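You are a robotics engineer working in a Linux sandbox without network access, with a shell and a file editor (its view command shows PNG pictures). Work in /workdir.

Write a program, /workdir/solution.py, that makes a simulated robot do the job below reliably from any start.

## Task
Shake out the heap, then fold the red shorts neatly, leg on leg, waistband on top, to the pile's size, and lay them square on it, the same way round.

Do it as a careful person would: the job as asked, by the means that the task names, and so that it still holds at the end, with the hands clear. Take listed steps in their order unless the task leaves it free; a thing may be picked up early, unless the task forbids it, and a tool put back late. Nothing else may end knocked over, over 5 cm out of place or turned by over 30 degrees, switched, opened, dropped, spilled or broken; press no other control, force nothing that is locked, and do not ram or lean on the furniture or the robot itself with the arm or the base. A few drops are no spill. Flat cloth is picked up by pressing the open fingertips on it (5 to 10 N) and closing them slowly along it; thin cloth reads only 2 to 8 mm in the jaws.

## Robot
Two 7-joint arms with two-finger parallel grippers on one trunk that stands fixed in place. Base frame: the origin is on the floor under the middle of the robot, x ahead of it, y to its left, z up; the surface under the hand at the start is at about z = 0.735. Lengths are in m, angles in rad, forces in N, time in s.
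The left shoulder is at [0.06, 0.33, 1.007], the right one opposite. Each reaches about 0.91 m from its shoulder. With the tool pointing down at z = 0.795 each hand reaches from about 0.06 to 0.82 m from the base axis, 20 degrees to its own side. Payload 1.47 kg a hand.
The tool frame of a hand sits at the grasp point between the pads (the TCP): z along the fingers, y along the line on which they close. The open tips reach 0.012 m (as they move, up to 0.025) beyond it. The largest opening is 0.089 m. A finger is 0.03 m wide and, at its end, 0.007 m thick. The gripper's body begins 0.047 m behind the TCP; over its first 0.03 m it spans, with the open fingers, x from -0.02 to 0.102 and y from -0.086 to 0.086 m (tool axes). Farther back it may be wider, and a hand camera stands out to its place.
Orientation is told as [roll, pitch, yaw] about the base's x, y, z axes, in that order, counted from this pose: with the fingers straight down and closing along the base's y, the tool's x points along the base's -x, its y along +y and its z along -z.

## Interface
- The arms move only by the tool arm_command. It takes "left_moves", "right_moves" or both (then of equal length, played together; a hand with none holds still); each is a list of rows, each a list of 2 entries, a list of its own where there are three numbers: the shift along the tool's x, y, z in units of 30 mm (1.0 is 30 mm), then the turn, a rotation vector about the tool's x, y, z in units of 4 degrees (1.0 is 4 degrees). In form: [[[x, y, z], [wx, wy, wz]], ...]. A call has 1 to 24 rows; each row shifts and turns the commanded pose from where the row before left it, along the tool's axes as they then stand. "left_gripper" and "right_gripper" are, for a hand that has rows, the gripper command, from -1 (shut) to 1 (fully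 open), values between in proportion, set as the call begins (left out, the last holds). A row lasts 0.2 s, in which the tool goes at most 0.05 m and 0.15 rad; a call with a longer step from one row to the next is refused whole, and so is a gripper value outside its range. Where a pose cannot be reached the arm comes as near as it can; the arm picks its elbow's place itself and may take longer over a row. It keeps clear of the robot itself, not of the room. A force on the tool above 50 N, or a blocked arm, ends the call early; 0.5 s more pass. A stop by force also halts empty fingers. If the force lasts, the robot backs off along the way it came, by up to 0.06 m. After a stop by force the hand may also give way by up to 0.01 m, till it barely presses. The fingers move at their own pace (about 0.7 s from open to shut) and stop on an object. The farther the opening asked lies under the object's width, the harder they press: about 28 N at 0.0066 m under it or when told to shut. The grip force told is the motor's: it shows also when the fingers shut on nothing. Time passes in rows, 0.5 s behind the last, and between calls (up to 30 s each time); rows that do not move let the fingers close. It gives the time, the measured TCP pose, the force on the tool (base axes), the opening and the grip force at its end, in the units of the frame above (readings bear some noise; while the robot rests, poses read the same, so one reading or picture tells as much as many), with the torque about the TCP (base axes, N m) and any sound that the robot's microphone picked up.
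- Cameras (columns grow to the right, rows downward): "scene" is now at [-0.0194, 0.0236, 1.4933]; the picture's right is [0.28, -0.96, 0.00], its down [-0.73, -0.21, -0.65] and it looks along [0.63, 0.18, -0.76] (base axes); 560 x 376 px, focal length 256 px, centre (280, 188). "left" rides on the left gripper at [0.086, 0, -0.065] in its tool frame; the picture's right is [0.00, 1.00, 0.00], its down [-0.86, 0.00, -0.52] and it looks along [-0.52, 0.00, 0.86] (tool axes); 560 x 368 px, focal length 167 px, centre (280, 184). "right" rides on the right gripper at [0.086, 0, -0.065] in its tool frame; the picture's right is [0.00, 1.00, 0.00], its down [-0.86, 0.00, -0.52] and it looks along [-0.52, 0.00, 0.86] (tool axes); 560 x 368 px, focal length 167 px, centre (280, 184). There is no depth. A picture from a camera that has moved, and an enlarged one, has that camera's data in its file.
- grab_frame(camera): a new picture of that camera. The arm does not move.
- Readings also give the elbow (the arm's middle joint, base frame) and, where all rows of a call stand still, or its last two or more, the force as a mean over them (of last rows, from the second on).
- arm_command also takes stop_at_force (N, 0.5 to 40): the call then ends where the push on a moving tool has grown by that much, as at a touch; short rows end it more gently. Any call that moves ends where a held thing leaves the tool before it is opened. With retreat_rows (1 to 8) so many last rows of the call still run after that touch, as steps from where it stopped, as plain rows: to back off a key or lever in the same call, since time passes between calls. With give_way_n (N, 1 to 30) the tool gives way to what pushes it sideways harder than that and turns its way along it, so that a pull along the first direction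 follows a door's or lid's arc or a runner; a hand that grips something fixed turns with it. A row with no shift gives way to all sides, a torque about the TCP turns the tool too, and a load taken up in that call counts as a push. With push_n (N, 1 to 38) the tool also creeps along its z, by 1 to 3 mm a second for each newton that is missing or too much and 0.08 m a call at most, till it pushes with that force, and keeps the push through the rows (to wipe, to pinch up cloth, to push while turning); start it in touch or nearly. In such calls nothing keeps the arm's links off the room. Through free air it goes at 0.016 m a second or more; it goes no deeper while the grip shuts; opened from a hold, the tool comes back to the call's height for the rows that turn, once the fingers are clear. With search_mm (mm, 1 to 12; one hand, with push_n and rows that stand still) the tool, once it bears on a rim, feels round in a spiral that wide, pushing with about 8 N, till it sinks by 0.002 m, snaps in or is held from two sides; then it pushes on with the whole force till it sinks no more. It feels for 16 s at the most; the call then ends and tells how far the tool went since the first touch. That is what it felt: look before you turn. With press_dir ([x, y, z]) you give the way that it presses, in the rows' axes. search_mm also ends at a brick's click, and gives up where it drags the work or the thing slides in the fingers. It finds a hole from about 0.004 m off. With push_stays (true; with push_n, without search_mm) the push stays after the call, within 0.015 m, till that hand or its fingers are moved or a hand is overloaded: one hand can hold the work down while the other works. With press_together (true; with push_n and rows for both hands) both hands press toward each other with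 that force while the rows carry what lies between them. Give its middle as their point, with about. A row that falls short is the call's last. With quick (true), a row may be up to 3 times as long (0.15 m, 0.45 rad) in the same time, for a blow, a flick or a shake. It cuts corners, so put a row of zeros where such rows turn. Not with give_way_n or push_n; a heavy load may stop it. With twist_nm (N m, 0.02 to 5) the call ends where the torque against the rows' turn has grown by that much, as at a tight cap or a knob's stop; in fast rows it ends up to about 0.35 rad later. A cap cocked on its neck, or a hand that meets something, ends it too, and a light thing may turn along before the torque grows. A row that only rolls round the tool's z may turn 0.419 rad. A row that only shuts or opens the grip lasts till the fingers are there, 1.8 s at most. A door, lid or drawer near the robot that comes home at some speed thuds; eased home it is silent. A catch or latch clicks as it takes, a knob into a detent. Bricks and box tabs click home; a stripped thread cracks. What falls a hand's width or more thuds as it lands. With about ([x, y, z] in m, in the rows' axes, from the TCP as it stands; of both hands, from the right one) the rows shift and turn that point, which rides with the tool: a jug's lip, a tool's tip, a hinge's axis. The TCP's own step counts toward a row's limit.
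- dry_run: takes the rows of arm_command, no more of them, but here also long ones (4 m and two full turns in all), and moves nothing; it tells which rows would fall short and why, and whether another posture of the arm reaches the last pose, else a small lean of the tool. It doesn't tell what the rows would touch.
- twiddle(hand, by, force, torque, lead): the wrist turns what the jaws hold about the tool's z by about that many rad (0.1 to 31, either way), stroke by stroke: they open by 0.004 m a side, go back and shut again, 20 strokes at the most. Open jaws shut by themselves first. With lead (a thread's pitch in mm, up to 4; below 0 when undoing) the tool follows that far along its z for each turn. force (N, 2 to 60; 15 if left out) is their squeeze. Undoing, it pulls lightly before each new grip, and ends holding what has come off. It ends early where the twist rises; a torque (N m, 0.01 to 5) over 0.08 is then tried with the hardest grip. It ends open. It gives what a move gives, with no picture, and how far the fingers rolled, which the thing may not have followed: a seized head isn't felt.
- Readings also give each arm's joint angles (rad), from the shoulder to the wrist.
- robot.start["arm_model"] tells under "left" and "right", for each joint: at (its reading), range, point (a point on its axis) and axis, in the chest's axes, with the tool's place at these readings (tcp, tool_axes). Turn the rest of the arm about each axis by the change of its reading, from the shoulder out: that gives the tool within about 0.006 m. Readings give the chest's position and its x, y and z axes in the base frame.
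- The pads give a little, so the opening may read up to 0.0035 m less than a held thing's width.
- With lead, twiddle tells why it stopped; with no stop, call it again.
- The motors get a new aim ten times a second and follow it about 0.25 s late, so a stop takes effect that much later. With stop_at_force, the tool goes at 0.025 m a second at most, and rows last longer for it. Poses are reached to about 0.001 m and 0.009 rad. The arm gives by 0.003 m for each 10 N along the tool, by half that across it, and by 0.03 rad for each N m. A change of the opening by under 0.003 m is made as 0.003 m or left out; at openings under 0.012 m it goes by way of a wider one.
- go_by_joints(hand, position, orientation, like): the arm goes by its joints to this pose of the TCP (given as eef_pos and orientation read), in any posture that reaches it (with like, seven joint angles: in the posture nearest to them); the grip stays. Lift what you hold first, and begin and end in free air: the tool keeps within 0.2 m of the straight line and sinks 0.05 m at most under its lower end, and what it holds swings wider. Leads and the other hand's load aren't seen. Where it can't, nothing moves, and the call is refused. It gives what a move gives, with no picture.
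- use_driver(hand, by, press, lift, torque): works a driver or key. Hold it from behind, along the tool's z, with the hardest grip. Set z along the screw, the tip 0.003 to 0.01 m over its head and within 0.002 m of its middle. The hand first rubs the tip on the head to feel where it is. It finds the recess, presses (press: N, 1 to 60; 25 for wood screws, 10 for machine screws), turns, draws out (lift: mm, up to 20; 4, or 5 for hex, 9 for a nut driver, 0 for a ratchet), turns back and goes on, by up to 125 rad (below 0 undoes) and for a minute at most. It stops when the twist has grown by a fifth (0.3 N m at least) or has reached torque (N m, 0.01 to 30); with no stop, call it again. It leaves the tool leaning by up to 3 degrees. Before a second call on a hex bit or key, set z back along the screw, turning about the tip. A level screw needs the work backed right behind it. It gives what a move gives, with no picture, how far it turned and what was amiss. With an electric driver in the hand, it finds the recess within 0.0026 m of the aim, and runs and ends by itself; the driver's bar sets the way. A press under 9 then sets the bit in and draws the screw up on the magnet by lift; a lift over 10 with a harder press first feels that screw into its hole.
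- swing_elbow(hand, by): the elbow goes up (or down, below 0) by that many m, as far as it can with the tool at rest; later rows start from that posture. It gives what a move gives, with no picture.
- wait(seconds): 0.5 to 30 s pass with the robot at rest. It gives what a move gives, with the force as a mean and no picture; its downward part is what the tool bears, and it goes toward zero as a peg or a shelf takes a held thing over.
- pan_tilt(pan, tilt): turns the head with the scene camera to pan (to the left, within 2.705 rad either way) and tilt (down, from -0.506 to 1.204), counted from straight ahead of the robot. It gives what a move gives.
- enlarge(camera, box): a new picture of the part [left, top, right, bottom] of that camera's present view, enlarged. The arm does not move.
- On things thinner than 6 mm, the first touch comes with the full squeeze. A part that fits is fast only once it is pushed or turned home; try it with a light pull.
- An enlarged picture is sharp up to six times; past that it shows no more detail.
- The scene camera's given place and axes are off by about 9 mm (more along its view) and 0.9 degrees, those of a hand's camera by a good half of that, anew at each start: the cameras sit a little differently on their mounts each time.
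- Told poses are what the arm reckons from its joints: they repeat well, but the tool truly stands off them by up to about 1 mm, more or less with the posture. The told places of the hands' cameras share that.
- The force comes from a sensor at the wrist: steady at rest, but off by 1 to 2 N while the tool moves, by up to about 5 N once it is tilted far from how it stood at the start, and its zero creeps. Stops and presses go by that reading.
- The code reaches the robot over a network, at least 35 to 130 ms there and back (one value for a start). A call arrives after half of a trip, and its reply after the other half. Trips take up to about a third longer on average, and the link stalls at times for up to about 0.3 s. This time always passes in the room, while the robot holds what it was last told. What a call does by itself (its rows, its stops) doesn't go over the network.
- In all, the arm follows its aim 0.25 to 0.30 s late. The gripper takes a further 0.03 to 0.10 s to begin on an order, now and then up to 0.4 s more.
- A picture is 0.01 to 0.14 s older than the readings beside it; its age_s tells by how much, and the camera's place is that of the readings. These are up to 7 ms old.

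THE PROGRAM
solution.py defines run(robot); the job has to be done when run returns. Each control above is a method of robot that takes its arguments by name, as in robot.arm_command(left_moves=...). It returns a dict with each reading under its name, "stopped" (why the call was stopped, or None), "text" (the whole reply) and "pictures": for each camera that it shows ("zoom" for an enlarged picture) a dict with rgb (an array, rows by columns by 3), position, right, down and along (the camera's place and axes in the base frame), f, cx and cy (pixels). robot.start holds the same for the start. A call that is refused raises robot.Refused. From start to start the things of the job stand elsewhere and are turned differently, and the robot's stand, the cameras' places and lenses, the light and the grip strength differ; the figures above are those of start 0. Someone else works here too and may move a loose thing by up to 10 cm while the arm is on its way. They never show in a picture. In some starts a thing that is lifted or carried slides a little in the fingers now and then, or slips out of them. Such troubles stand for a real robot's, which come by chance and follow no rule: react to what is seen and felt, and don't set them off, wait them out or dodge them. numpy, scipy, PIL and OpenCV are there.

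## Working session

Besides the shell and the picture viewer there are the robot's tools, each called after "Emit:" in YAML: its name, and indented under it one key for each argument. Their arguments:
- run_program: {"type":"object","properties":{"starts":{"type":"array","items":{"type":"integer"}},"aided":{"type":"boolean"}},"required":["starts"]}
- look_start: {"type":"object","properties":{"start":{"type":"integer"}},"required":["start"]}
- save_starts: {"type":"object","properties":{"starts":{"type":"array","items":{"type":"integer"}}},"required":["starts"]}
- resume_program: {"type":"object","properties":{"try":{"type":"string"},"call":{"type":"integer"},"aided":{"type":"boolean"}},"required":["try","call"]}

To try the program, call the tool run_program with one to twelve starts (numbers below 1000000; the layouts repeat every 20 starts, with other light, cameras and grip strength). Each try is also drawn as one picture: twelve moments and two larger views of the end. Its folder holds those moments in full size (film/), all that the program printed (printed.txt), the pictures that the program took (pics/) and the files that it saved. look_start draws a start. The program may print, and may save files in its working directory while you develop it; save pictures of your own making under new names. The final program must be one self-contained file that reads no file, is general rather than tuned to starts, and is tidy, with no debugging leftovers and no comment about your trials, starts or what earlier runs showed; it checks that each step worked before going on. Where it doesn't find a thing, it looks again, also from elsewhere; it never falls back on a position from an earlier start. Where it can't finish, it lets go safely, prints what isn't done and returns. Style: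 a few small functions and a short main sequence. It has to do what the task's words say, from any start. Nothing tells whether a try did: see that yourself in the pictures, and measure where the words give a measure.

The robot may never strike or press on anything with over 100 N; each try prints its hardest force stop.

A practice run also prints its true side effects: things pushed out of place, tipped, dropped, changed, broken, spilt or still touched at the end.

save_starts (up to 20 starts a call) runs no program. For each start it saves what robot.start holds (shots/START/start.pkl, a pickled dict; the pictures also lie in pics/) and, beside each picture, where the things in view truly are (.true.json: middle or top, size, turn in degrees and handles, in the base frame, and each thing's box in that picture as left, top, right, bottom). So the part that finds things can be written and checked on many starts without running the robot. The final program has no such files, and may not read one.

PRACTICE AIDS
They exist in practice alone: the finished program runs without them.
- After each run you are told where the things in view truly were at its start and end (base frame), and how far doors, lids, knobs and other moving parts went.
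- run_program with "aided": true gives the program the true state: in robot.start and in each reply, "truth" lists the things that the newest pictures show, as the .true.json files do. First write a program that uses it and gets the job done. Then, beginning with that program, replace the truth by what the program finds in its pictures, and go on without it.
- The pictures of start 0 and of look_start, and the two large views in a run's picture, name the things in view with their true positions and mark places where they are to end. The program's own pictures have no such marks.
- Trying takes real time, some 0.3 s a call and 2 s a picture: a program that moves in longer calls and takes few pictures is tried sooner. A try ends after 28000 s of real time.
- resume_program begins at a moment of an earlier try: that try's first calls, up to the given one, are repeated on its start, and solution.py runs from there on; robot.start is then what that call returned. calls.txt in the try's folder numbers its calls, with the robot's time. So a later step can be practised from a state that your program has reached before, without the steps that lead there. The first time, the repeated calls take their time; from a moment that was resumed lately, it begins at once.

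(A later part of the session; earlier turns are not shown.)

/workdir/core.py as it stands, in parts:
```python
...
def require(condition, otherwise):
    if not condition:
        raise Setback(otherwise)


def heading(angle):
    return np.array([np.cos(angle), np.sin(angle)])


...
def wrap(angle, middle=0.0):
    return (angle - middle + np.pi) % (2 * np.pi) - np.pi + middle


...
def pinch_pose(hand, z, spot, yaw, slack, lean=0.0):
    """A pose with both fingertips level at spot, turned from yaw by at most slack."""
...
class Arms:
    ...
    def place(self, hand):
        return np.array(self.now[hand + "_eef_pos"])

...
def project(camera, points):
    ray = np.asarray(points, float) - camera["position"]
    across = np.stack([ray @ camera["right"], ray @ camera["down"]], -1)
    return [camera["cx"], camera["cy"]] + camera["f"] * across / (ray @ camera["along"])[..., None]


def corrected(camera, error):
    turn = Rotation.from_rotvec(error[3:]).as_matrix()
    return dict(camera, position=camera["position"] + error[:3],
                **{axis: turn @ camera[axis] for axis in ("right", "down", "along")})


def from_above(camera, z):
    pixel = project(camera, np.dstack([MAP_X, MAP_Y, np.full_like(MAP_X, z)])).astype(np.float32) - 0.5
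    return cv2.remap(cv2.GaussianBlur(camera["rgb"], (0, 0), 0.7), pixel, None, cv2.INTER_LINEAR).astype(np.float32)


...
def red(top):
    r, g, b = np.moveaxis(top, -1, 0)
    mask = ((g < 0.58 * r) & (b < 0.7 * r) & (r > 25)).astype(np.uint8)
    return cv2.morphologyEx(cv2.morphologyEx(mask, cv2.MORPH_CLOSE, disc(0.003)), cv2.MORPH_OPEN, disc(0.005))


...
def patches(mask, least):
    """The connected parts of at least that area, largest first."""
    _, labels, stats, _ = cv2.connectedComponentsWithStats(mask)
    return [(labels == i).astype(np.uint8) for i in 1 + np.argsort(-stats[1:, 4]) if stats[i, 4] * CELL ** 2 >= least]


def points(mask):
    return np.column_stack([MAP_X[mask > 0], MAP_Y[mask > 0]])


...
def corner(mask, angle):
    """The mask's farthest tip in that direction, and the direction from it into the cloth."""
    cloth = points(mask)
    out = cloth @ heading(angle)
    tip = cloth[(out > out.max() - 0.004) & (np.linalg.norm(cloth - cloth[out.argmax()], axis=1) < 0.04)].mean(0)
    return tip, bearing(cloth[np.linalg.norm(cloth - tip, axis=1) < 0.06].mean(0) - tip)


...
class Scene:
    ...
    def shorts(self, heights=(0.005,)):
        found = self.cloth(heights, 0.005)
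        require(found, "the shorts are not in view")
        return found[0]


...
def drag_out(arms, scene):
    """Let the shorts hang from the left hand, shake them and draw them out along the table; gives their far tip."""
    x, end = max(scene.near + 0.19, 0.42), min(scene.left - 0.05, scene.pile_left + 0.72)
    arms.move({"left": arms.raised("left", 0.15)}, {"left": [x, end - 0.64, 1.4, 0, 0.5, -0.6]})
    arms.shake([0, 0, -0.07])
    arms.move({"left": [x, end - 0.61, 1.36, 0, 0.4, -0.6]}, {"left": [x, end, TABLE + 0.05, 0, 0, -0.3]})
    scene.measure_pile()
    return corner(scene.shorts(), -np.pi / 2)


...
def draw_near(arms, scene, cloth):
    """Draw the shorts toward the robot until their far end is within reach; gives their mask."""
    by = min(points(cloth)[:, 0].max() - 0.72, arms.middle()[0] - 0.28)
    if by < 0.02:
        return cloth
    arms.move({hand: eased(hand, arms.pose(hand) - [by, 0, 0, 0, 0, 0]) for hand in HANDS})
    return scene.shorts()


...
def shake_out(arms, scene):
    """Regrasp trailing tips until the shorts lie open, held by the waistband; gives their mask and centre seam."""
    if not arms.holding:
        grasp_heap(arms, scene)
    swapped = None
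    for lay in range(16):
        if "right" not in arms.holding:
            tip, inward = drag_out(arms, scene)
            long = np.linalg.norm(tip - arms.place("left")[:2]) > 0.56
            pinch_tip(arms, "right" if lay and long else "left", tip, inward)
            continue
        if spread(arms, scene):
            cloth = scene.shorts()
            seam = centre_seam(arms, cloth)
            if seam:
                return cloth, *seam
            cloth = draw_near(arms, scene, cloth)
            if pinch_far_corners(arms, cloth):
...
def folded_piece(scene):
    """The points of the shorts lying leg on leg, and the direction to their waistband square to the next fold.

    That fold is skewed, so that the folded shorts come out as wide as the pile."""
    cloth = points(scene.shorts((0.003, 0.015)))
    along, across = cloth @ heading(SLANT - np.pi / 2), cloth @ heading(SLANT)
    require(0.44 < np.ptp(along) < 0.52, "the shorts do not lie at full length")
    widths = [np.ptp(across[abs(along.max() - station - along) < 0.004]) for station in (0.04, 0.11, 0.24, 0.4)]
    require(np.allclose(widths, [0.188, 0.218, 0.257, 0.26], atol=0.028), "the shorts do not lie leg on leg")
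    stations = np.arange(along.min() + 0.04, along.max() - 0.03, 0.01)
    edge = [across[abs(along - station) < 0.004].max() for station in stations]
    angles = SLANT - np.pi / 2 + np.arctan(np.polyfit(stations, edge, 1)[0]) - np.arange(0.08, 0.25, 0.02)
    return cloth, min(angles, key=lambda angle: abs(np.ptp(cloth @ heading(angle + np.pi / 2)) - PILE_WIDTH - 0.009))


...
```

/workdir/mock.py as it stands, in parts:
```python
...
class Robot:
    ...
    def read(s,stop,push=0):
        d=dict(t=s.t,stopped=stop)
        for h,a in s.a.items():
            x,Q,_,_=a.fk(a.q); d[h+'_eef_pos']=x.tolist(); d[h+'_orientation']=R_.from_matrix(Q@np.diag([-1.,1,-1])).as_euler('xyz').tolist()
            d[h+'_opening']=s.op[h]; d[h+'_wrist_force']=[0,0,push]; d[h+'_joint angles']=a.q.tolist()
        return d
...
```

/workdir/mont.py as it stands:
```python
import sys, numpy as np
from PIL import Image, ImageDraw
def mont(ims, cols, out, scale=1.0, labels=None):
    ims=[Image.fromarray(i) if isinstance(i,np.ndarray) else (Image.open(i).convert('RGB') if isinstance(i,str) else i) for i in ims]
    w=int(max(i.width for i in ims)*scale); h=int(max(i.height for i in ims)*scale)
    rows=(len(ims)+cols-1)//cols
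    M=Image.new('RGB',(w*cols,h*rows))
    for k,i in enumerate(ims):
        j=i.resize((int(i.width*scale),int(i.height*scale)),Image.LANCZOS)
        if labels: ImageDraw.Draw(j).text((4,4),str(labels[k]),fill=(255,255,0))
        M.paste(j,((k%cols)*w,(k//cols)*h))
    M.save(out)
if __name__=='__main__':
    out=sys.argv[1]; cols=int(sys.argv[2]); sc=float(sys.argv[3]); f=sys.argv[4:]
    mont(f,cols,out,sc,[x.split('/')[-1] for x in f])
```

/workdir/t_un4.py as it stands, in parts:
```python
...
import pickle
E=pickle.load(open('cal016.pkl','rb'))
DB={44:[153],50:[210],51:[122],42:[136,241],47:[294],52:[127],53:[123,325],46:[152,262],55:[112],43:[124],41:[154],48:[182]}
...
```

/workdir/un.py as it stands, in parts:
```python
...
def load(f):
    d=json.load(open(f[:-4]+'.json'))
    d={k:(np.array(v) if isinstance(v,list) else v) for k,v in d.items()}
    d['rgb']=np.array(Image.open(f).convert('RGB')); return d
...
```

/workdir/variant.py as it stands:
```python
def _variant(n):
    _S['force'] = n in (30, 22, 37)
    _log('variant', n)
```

View /workdir/view/a.png

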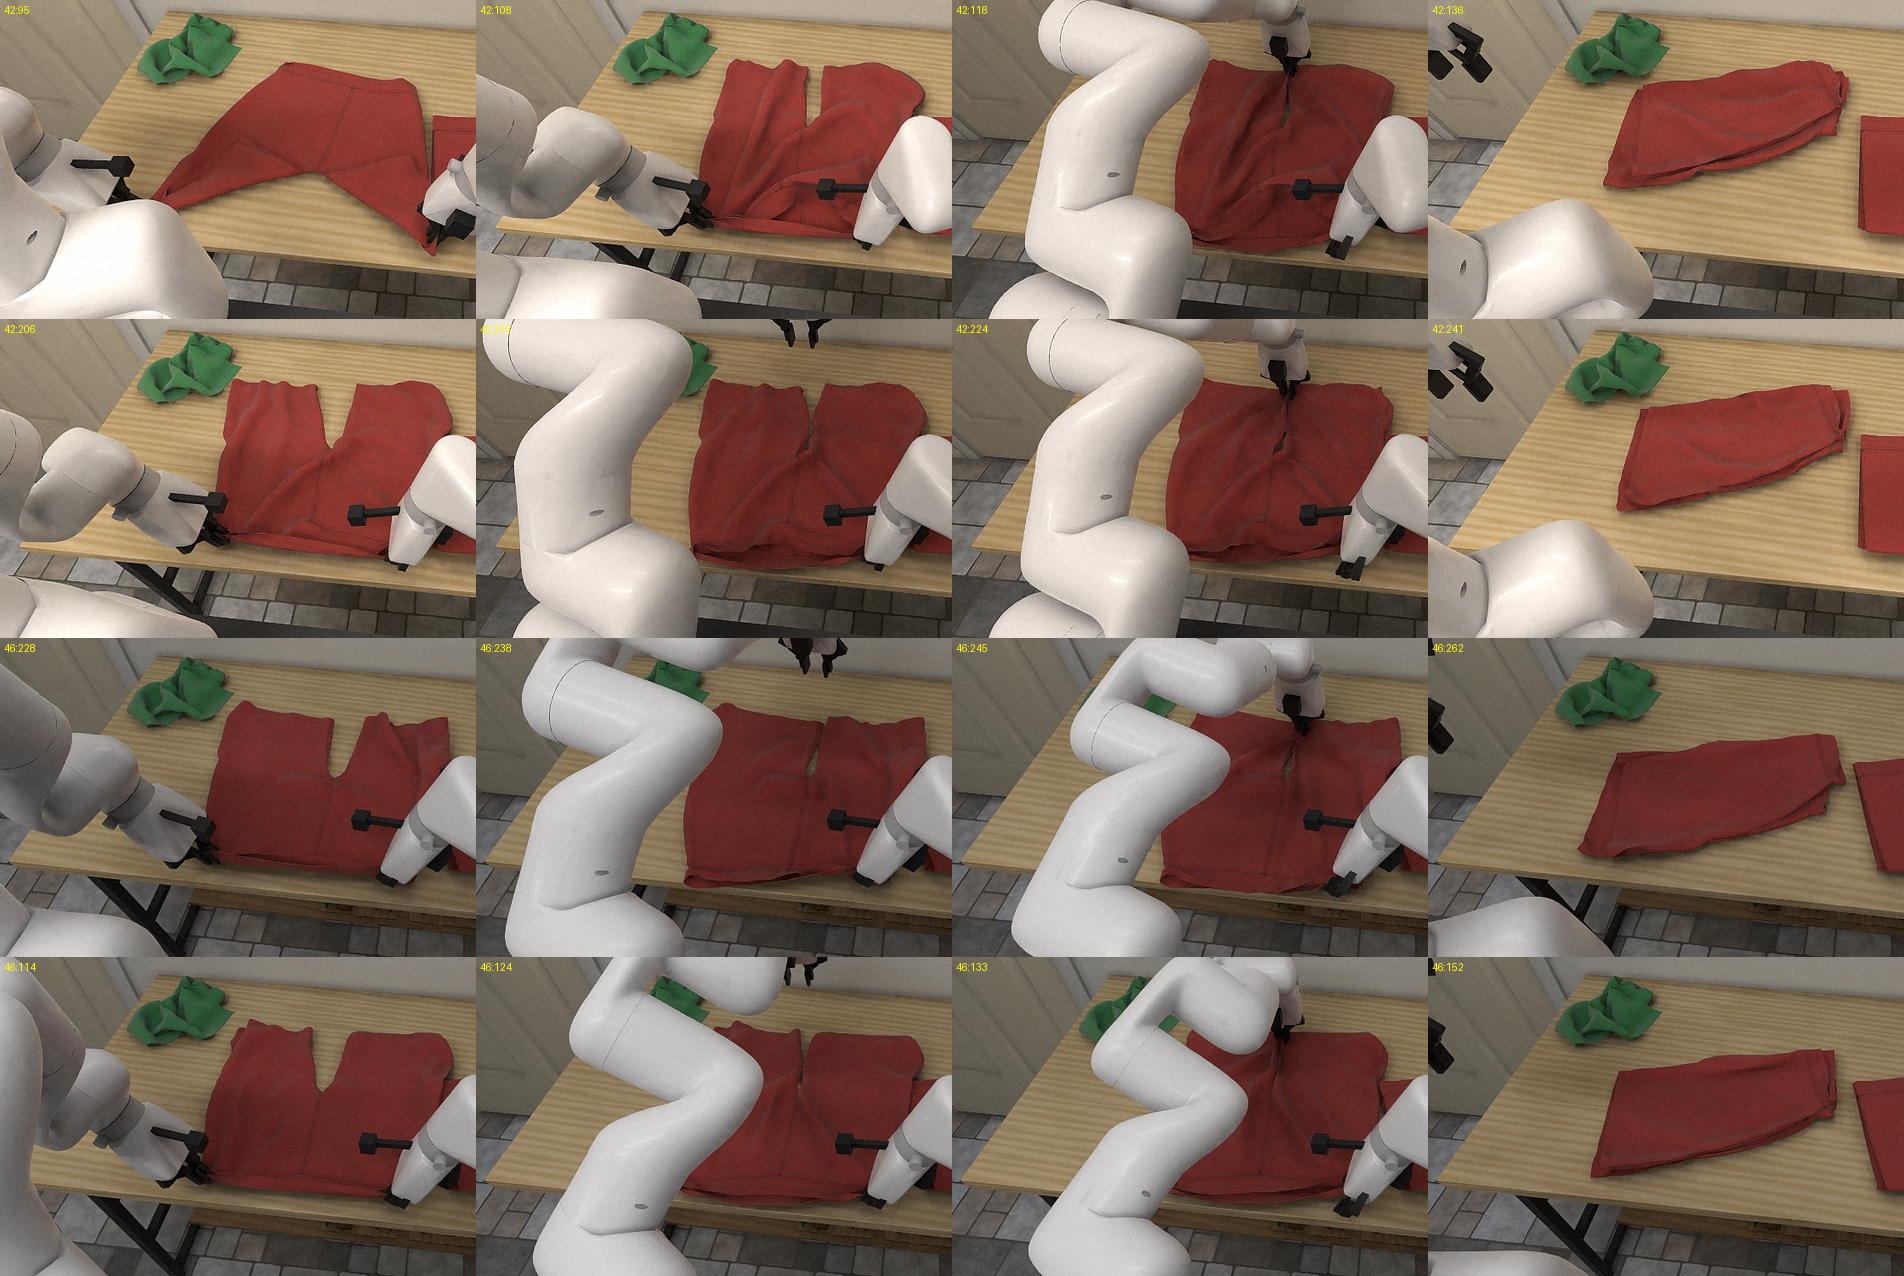

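```bash
cd /workdir && cat > t_len.py <<'EOF'
import glob,pickle,sys,numpy as np,cv2,core as C
from pf import true_pile
from mont import mont
from t_un4 import rect
ims=[];lab=[]
for r in sorted([x for a in sys.argv[1:] for x in glob.glob(a)]):
    fs=sorted(glob.glob(r+'/look*'))
    for i,f in enumerate(fs):
        if 'folded_piece' not in f: continue
        d=pickle.load(open(f,'rb')); m=np.unpackbits(d['mask'])[:400*720].reshape(400,720); P=C.points(m)
        along,across=P@C.heading(C.SLANT-np.pi/2),P@C.heading(C.SLANT)
        w=[np.ptp(across[abs(along.max()-s-along)<0.004]) for s in (0.025,0.04,0.11,0.24,0.4)]
        t=[t for t in d['truth'] if 'football' in t['name']][0]; oc=np.array(t['own_corners'])
        print(r[5:].ljust(12),'len %.0f'%(np.ptp(along)*1e3),np.round(np.array(w)*1e3),'area %.4f'%(len(P)*C.CELL**2),'hem gap %.0f waist gap %.0f'%(1e3*np.linalg.norm((oc[0]-oc[1])[:2]),1e3*np.linalg.norm((oc[2]-oc[3])[:2])))
EOF
python3 t_len.py 'runs/013_*' 'runs/014_*' 'runs/015_*'
```

```text
013_start1   len 494 [132. 168. 264. 251. 257.] area 0.1106 hem gap 25 waist gap 34
013_start10  len 476 [148. 190. 213. 256. 258.] area 0.1084 hem gap 9 waist gap 19
013_start11  len 490 [170. 202. 277. 235. 261.] area 0.1133 hem gap 17 waist gap 26
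013_start12  len 493 [125. 169. 265. 227. 255.] area 0.1101 hem gap 17 waist gap 17
013_start13  len 491 [118. 155. 268. 247. 258.] area 0.1127 hem gap 24 waist gap 42
013_start14  len 475 [186. 189. 224. 260. 265.] area 0.1134 hem gap 24 waist gap 25
013_start16  len 494 [143. 178. 263. 244. 259.] area 0.1128 hem gap 25 waist gap 35
013_start2   len 495 [174. 184. 217. 258. 263.] area 0.1128 hem gap 5 waist gap 12
013_start3   len 486 [198. 200. 233. 266. 266.] area 0.1160 hem gap 28 waist gap 54
014_start0   len 474 [190. 192. 221. 260. 250.] area 0.1105 hem gap 18 waist gap 22
014_start1   len 476 [184. 189. 224. 250. 263.] area 0.1126 hem gap 16 waist gap 13
014_start12  len 475 [180. 189. 218. 245. 260.] area 0.1101 hem gap 4 waist gap 23
014_start13  len 476 [194. 196. 228. 263. 255.] area 0.1148 hem gap 18 waist gap 33
014_start15  len 482 [192. 195. 225. 249. 258.] area 0.1125 hem gap 21 waist gap 24
014_start18  len 489 [166. 182. 215. 260. 267.] area 0.1136 hem gap 33 waist gap 4
014_start4   len 481 [172. 169. 208. 251. 261.] area 0.1089 hem gap 44 waist gap 9
014_start5   len 476 [181. 181. 214. 250. 250.] area 0.1087 hem gap 19 waist gap 24
014_start7   len 471 [176. 183. 208. 252. 260.] area 0.1087 hem gap 19 waist gap 24
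014_start8   len 482 [197. 195. 229. 273. 258.] area 0.1158 hem gap 33 waist gap 43
015_start22  len 468 [196. 199. 229. 263. 252.] area 0.1108 hem gap 11 waist gap 37
015_start23  len 480 [188. 188. 222. 273. 262.] area 0.1154 hem gap 19 waist gap 35
015_start24  len 477 [181. 189. 218. 256. 253.] area 0.1112 hem gap 10 waist gap 12
015_start26  len 462 [217. 260. 326. 342. 230.] area 0.1253 hem gap 266 waist gap 64
015_start26  len 472 [184. 185. 213. 245. 262.] area 0.1086 hem gap 12 waist gap 12
015_start27  len 485 [173. 185. 215. 251. 264.] area 0.1142 hem gap 7 waist gap 29
015_start29  len 473 [187. 191. 227. 264. 263.] area 0.1145 hem gap 24 waist gap 26
015_start30  len 484 [182. 177. 211. 250. 256.] area 0.1095 hem gap 24 waist gap 24
015_start31  len 476 [195. 197. 222. 259. 250.] area 0.1116 hem gap 16 waist gap 27
015_start34  len 486 [179. 186. 222. 266. 273.] area 0.1171 hem gap 47 waist gap 33
015_start35  len 476 [190. 192. 214. 255. 254.] area 0.1102 hem gap 24 waist gap 29
015_start36  len 485 [206. 207. 229. 260. 255.] area 0.1150 hem gap 22 waist gap 52
015_start37  len 472 [176. 178. 209. 249. 250.] area 0.1080 hem gap 14 waist gap 21
```

```bash
cd /workdir && cat > t_un6.py <<'EOF'
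from un import *
from mont import mont
sel=[(47,n) for n in (123,131,150,159,170,181,193,204,215,228,239,249)]+[(53,n) for n in (163,174,185,197,207,218,220,228,238,254,264,277)]
mont([Image.open(f'runs/016_start{k}/pics/{n:03d}_zoom.png').convert('RGB') for k,n in sel],4,'view/a.png',0.8,[f'{k}:{n}' for k,n in sel])
EOF
python3 t_un6.py; sed -n '88,135p' runs/016_start47/calls.txt | awk '{printf "%s:%s:%s  ",$1,$2,$4} END{print ""}'
```

```text
88:200.5:arm_command  89:202.7:go_by_joints  90:208.2:arm_command  91:210.0:arm_command  92:211.8:arm_command  93:213.5:arm_command  94:215.1:arm_command  95:216.2:arm_command  96:217.7:arm_command  97:217.8:enlarge  98:220.1:arm_command  99:221.9:arm_command  100:223.3:arm_command  101:225.3:arm_command  102:230.9:arm_command  103:232.1:arm_command  104:232.2:enlarge  105:234.3:arm_command  106:238.8:arm_command  107:240.6:arm_command  108:242.3:arm_command  109:243.7:arm_command  110:245.6:arm_command  111:251.2:arm_command  112:253.0:arm_command  113:255.2:arm_command  114:259.4:arm_command  115:264.9:arm_command  116:268.5:arm_command  117:269.7:arm_command  118:273.8:arm_command  119:276.1:go_by_joints  120:276.2:enlarge  121:281.4:arm_command  122:284.2:arm_command  123:289.2:arm_command  124:291.5:arm_command  125:296.3:arm_command  126:296.4:enlarge  127:296.6:enlarge  128:297.9:arm_command  129:301.5:arm_command  130:303.4:arm_command  131:304.6:arm_command  132:306.6:arm_command  133:310.9:arm_command  134:313.2:arm_command  135:318.4:arm_command  
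```

View /workdir/view/a.png

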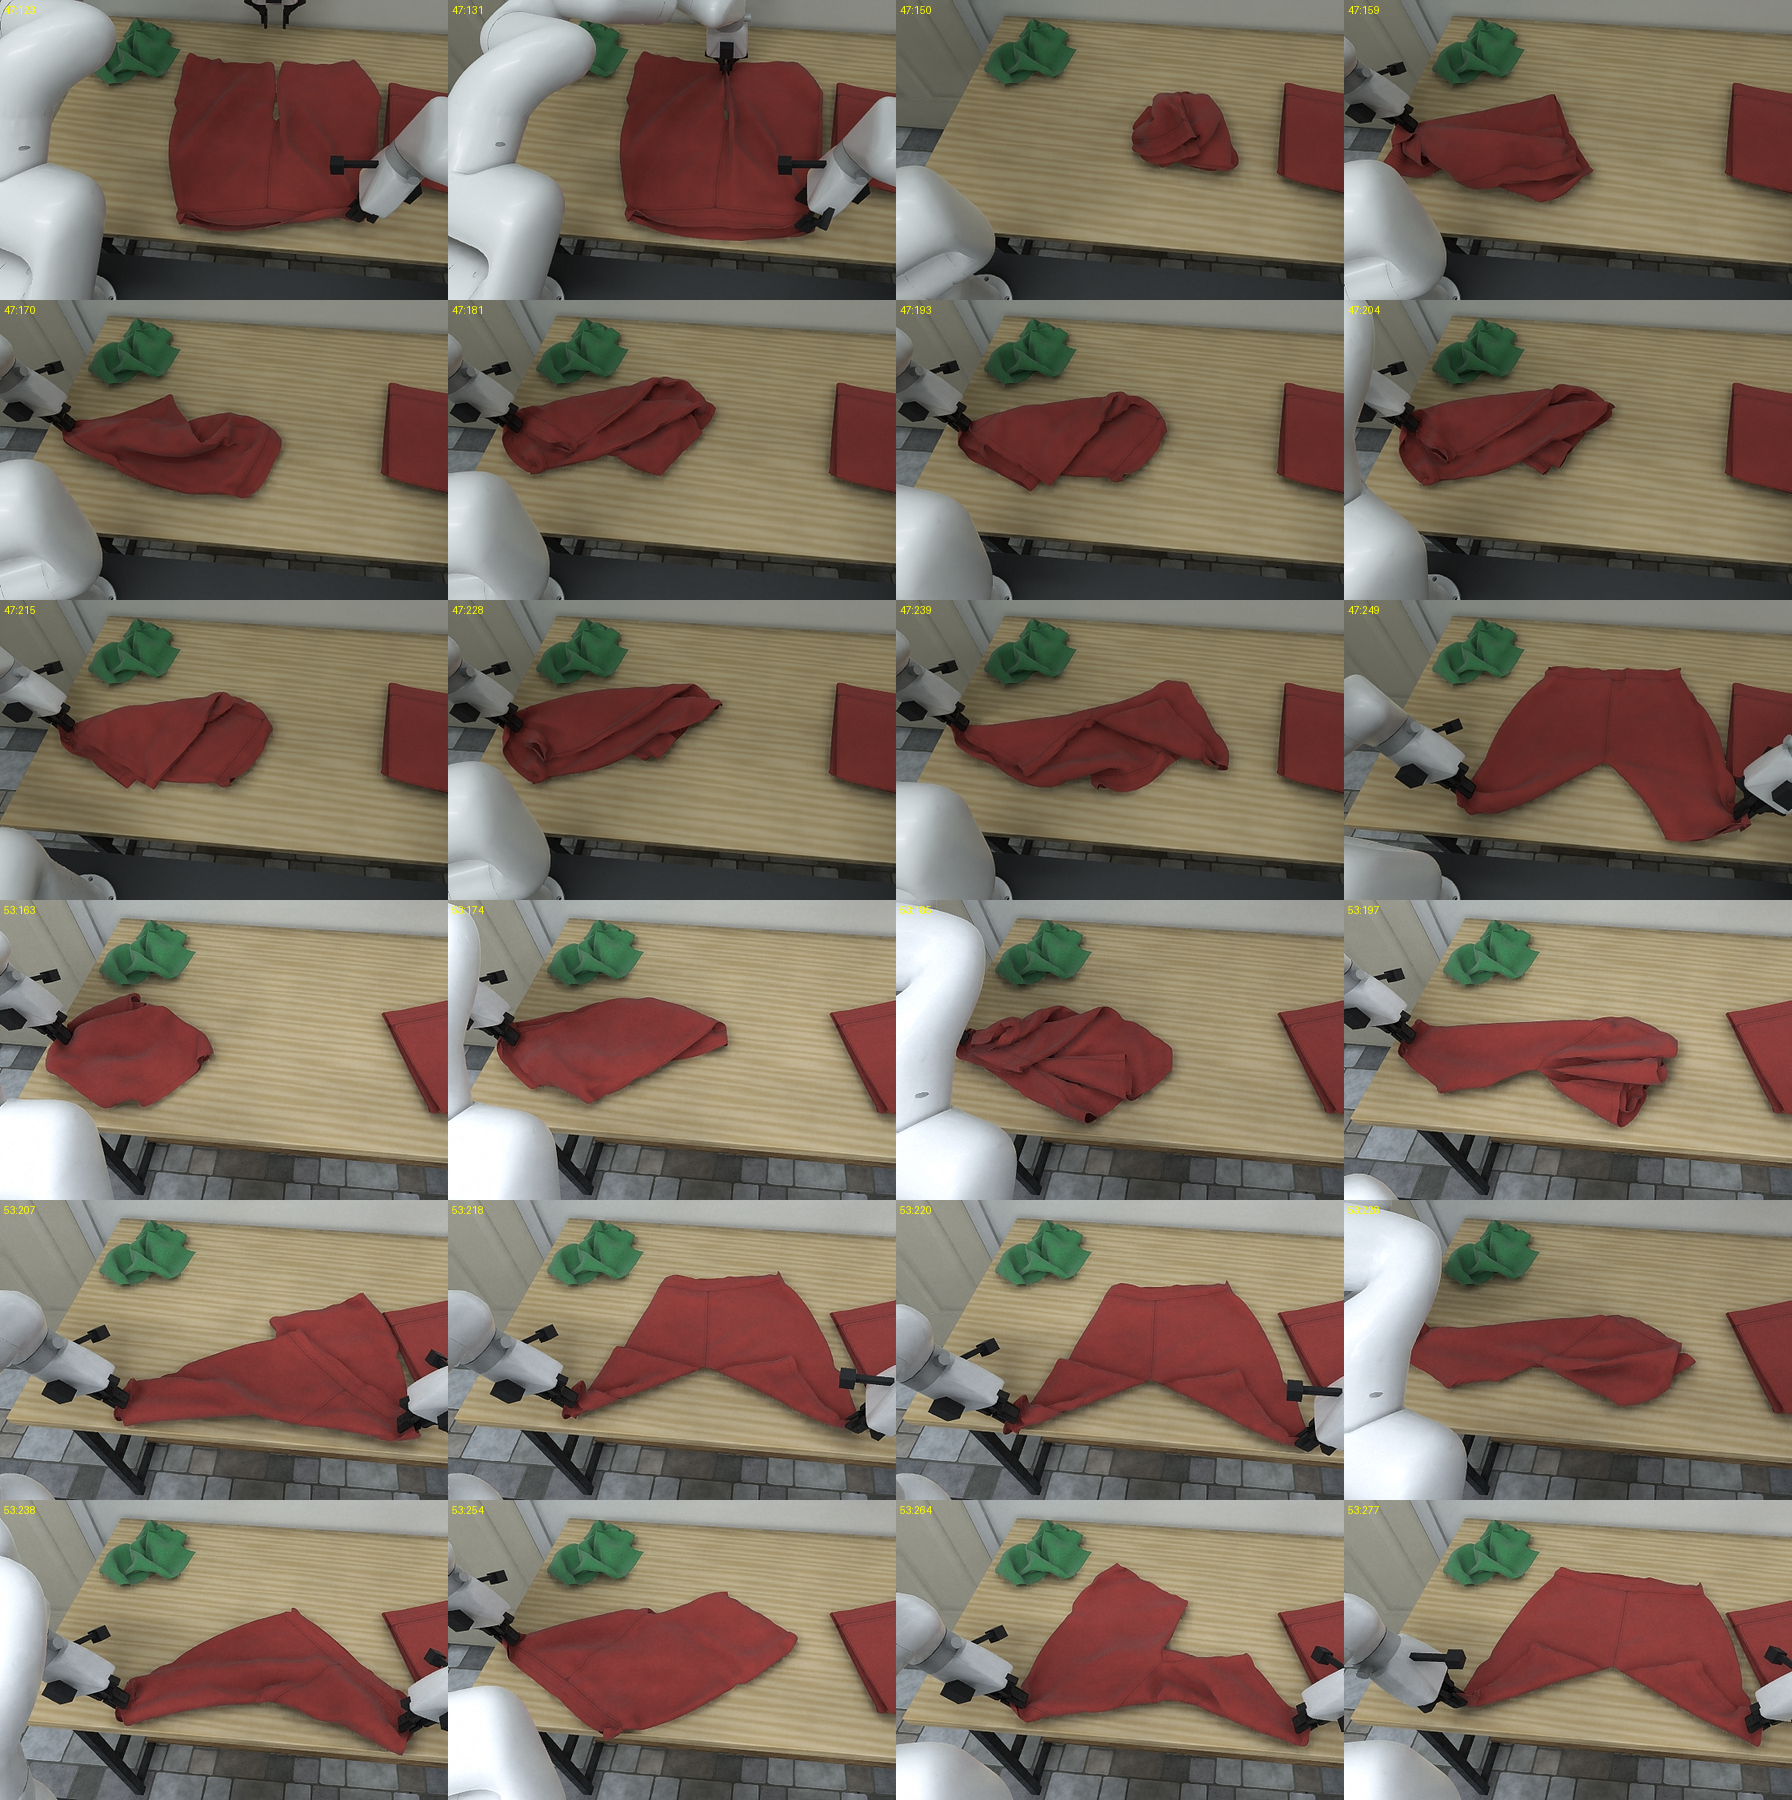

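```bash
cd /workdir && python3 - <<'EOF'
s = open('core.py').read()
def rep(a, b):
    global s
    assert s.count(a) == 1, (s.count(a), a)
    s = s.replace(a, b)
rep('''shake them and draw them out along the table; gives their far tip."""''', '''shake them and draw them out along the table; gives their mask."""''')
rep('''    return corner(scene.shorts(), -np.pi / 2)
''', '''    return scene.shorts()
''')
rep('''            tip, inward = drag_out(arms, scene)
            long = np.linalg.norm(tip - arms.place("left")[:2]) > 0.56
''', '''            cloth = drag_out(arms, scene)
            tip, inward = corner(cloth, -np.pi / 2)
            long = np.linalg.norm(tip - arms.place("left")[:2]) > 0.56
            if not long and lay and lay % 3 == 0:  # doubled cloth comes apart more readily by a tip at its side
                tip, inward = corner(cloth, np.pi)
''')
rep('''    require(0.44 < np.ptp(along) < 0.52, "the shorts do not lie at full length")
''', '''    require(0.45 < np.ptp(along) < 0.497, "the halves do not lie evenly at full length")
''')
open('core.py','w').write(s)
EOF
cat > t_un7.py <<'EOF'
from un import *
from mont import mont
import pickle
E=pickle.load(open('cal016.pkl','rb')); ims=[]
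for k,n in [(47,159),(47,170),(47,181),(47,193),(47,204),(47,215),(47,228),(53,163),(53,174),(53,185)]:
    cam=C.corrected(load(f'runs/016_start{k}/pics/{n:03d}_zoom.png'),E[k])
    m=C.patches(C.red(C.from_above(cam,0.74))&(C.MAP_Y>-0.1),0.01)[0]
    tip,inw=C.corner(m,np.pi); spot=tip+0.018*C.heading(inw)
    try: p=np.round(C.pinch_pose('left',C.TABLE+0.024,spot,C.wrap(2*inw+np.pi)/2,1.57),2)
    except C.Setback as e: p=e
    print(k,n,np.round(tip,3),p)
    im=cam['rgb'].copy(); cv2.circle(im,tuple(C.project(cam,[*spot,0.74]).astype(int)),4,(0,255,0),-1); ims.append(im)
mont(ims,4,'view/a.png',0.8)
EOF
python3 t_un7.py; awk 'length>120{print FILENAME": "FNR": "length}' core.py; grep -n "drag_out" mock.py dev.py variant.py
```

```text
47 159 [0.279 0.171] [ 0.3   0.17  0.76 -1.51 -0.    0.05]
47 170 [0.295 0.184] [ 0.31  0.18  0.76  1.56 -0.   -0.  ]
47 181 [0.32  0.424] [ 0.34  0.42  0.76 -1.55 -0.    0.  ]
47 193 [0.292 0.309] [ 0.31  0.31  0.76 -1.35 -0.09  0.39]
47 204 [0.294 0.42 ] [ 0.31  0.42  0.76  1.52 -0.01 -0.25]
47 215 [0.297 0.327] [ 0.31  0.33  0.76  1.27 -0.1  -0.33]
47 228 [0.299 0.414] [ 0.32  0.41  0.76 -1.55  0.   -0.25]
53 163 [0.342 0.421] [ 0.36  0.42  0.76 -1.55 -0.    0.  ]
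53 174 [0.357 0.355] [ 0.38  0.36  0.76 -1.49 -0.    0.  ]
53 185 [0.325 0.245] [ 0.34  0.25  0.76 -1.42 -0.    0.  ]
mock.py:89:        if f=='drag_out': L=0.45 if n==1 else 0.62; P=[l,l+[0.08,-L+0.08],l+[0,-L],l+[-0.08,-L+0.08]]; s.r.taut=0.7
```

View /workdir/view/a.png

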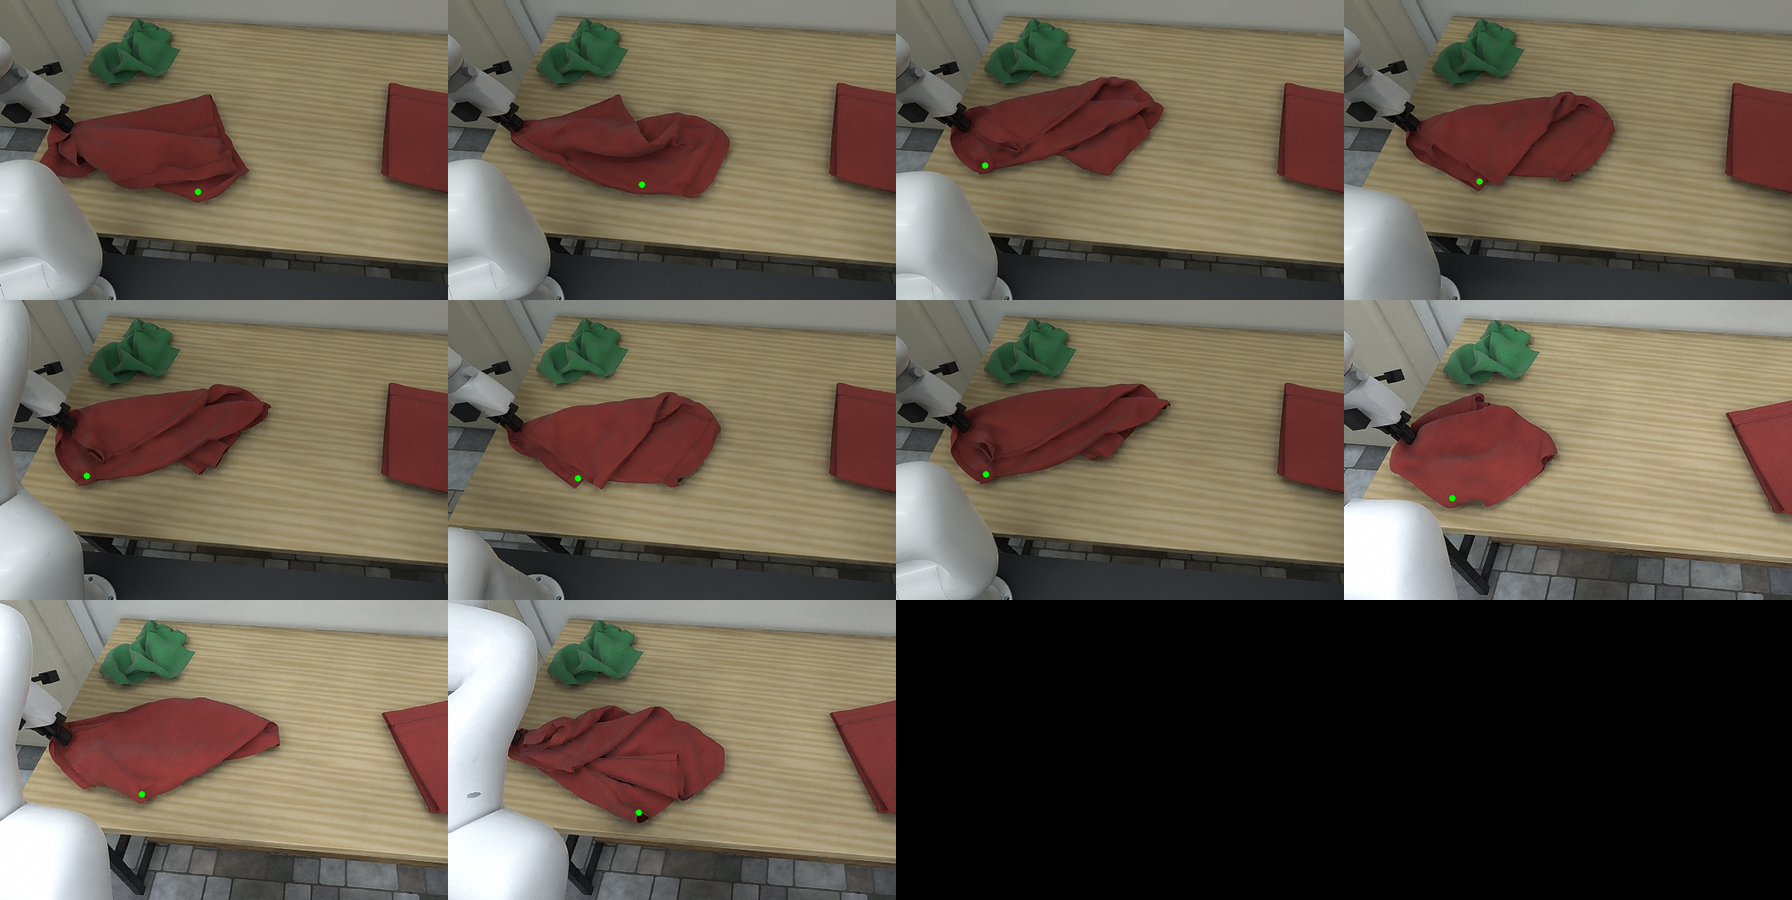

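```bash
cd /workdir && sed -n 70,130p mock.py
```

```text
        r=s.read(stop,k.get('push_n',0))
        if bad and 'stay' not in tag or s.v:
            A=C.Arms(s); A.now=r
            print(s.st,'BAD' if bad else '   ',f'{s.t:5.1f}',tag,{a:round(float(b),3) for a,b in worst.items()},*[f"{h[0]}{np.round(A.pose(h),2).tolist()} q{np.round(s.a[h].q,1).tolist()}" for h in hs])
        return r
class Scene:
    def __init__(s,robot,arms,*a):
        L=robot.L; s.shorts_on_pile=False; s.r=robot; s.arms=arms; s.near=L['x0']; s.left=L['y1']; u=C.heading(L['A']); v=C.heading(L['A']+np.pi/2)
        s.pile_angle=L['A']; s.pile_corner=L['C']-0.133*u+0.161*v; s.pile_left=max(s.pile_corner[1],(s.pile_corner+0.257*u)[1]); s.n={}; s.lane=s.pile_left+GAP[robot.st]/2
        s.pile=C.filled([s.pile_corner,s.pile_corner+0.257*u,s.pile_corner+0.257*u-0.3*v,s.pile_corner-0.3*v]); s.table=C.filled([[s.near,s.left],[s.near+0.65,s.left],[s.near+.65,s.left-1.3],[s.near,s.left-1.3]])
        for left, right in (([0.45, 0.42, 0.91], [0.42, -0.02, 0.93]), ([0.62, 0.2, 0.93], [0.6, -0.2, 0.91]),([0.42, 0.1, 0.93], [0.42, -0.42, 0.91])):
            arms.move({"left": [*left, -1.1, 0.4, -0.8], "right": [*right, 1.1, 0.4, 0.8]}, grip=-1)
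        arms.park()
    def measure_pile(s): return True
    on_pile=C.Scene.on_pile
    def cloth(s,*a): return [] if os.environ.get('PILE') else [C.filled([np.array([s.near+0.24,s.pile_left+0.2])+0.11*C.heading(a) for a in np.arange(0,6.2,0.3)])]
    def shorts(s,*a,**k):
        f=inspect.stack(0)[1].function; s.n[f]=n=s.n.get(f,0)+1; l=s.arms.place('left')[:2]; r=s.arms.place('right')[:2]; A=np.array
        if f=='grasp_heap': P=[A([s.near+0.24,s.pile_left+0.2])+0.11*C.heading(a) for a in np.arange(0,6.2,0.3)]
        if f=='drag_out': L=0.45 if n==1 else 0.62; P=[l,l+[0.08,-L+0.08],l+[0,-L],l+[-0.08,-L+0.08]]; s.r.taut=0.7
        def opened(c,g): return [c+[-.01,.19],c+[0.45,0.26],c+[0.45,g],c+[0.245,0.01],c+[0.245,-0.01],c+[0.45,-g],c+[0.45,-0.26],c+[-.01,-.19]]
        if f=='draw_near': P=[p+[l[0]-s.l[0],0] for p in s.P]
        if f=='shake_out':
            c=(l+r)/2; s.c=c
            P=[l,r+[0.44,0.17],r] if n==1 else [l,l+[0.44,-0.17],r] if n==2 else [l,c+[0.46,0.19],c+[0.46,-0.19],r] if n==3 else opened(c,0.048)
            s.r.taut=0.7 if n<3 else 0.39; s.l,s.rr,s.P=l,r,P
            if n==2: s.r.taut=0.75
        if f in('pinch_inner_hems','fold_leg_on_leg'): P=opened(s.c,0.02); s.r.taut=0.45
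        if f=='folded_piece':
            T=-np.pi/2+0.17; u=C.heading(T); v=C.heading(T+np.pi/2); N=A([min(0.68,s.near+0.4)+0.075,s.pile_left+0.06]); P=[N,N-0.27*u,N-0.46*u-0.035*v,N-0.46*u-0.29*v,N-0.25*u-0.26*v,N-0.11*u-0.22*v,N-0.18*v]
        return C.filled(P)&s.table
C.Scene=Scene; C.check_pile=lambda s:None
if __name__=='__main__':
    sts=[int(a) for a in sys.argv[1:]] or range(20)
    for st in sts:
        r=Robot(st,len(sts)==1); C.ATTEMPTS=1; C.VARIANT=int(os.environ.get('V',0)); C.run(r); print(st,'done',round(r.t))
```

```bash
cd /workdir && python3 - <<'EOF'
s=open('mock.py').read()
a="if f=='drag_out': L=0.45 if n==1 else 0.62; P=[l,l+[0.08,-L+0.08],l+[0,-L],l+[-0.08,-L+0.08]]; s.r.taut=0.7"
b="if f=='drag_out': L=0.45 if n<=int(os.environ.get('SH',1)) else 0.62; P=[l,l+[0.08,-L+0.08],l+[0,-L],l+[-0.08,-L+0.08],l+[-0.13,-float(os.environ.get('DY',0.15))]]; s.r.taut=0.7"
assert a in s; open('mock.py','w').write(s.replace(a,b))
EOF
for dy in 0.05 0.15 0.3; do SH=4 DY=$dy python3 mock.py 1 2 7 4 2>&1 | grep -v "fold_\|pinch_in" | cut -c1-260 & done; wait
```

```text
1 done 293
2 done 290
7 done 292
4 done 301
1 done 293
2 done 290
7 done 294
4 done 303
1 done 293
2 done 290
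7 done 293
4 done 302
```

```bash
cd /workdir && cp core.py solution.py && cp core.py core_017.py && python3 -c "import solution"
```

```text
(no output)
```

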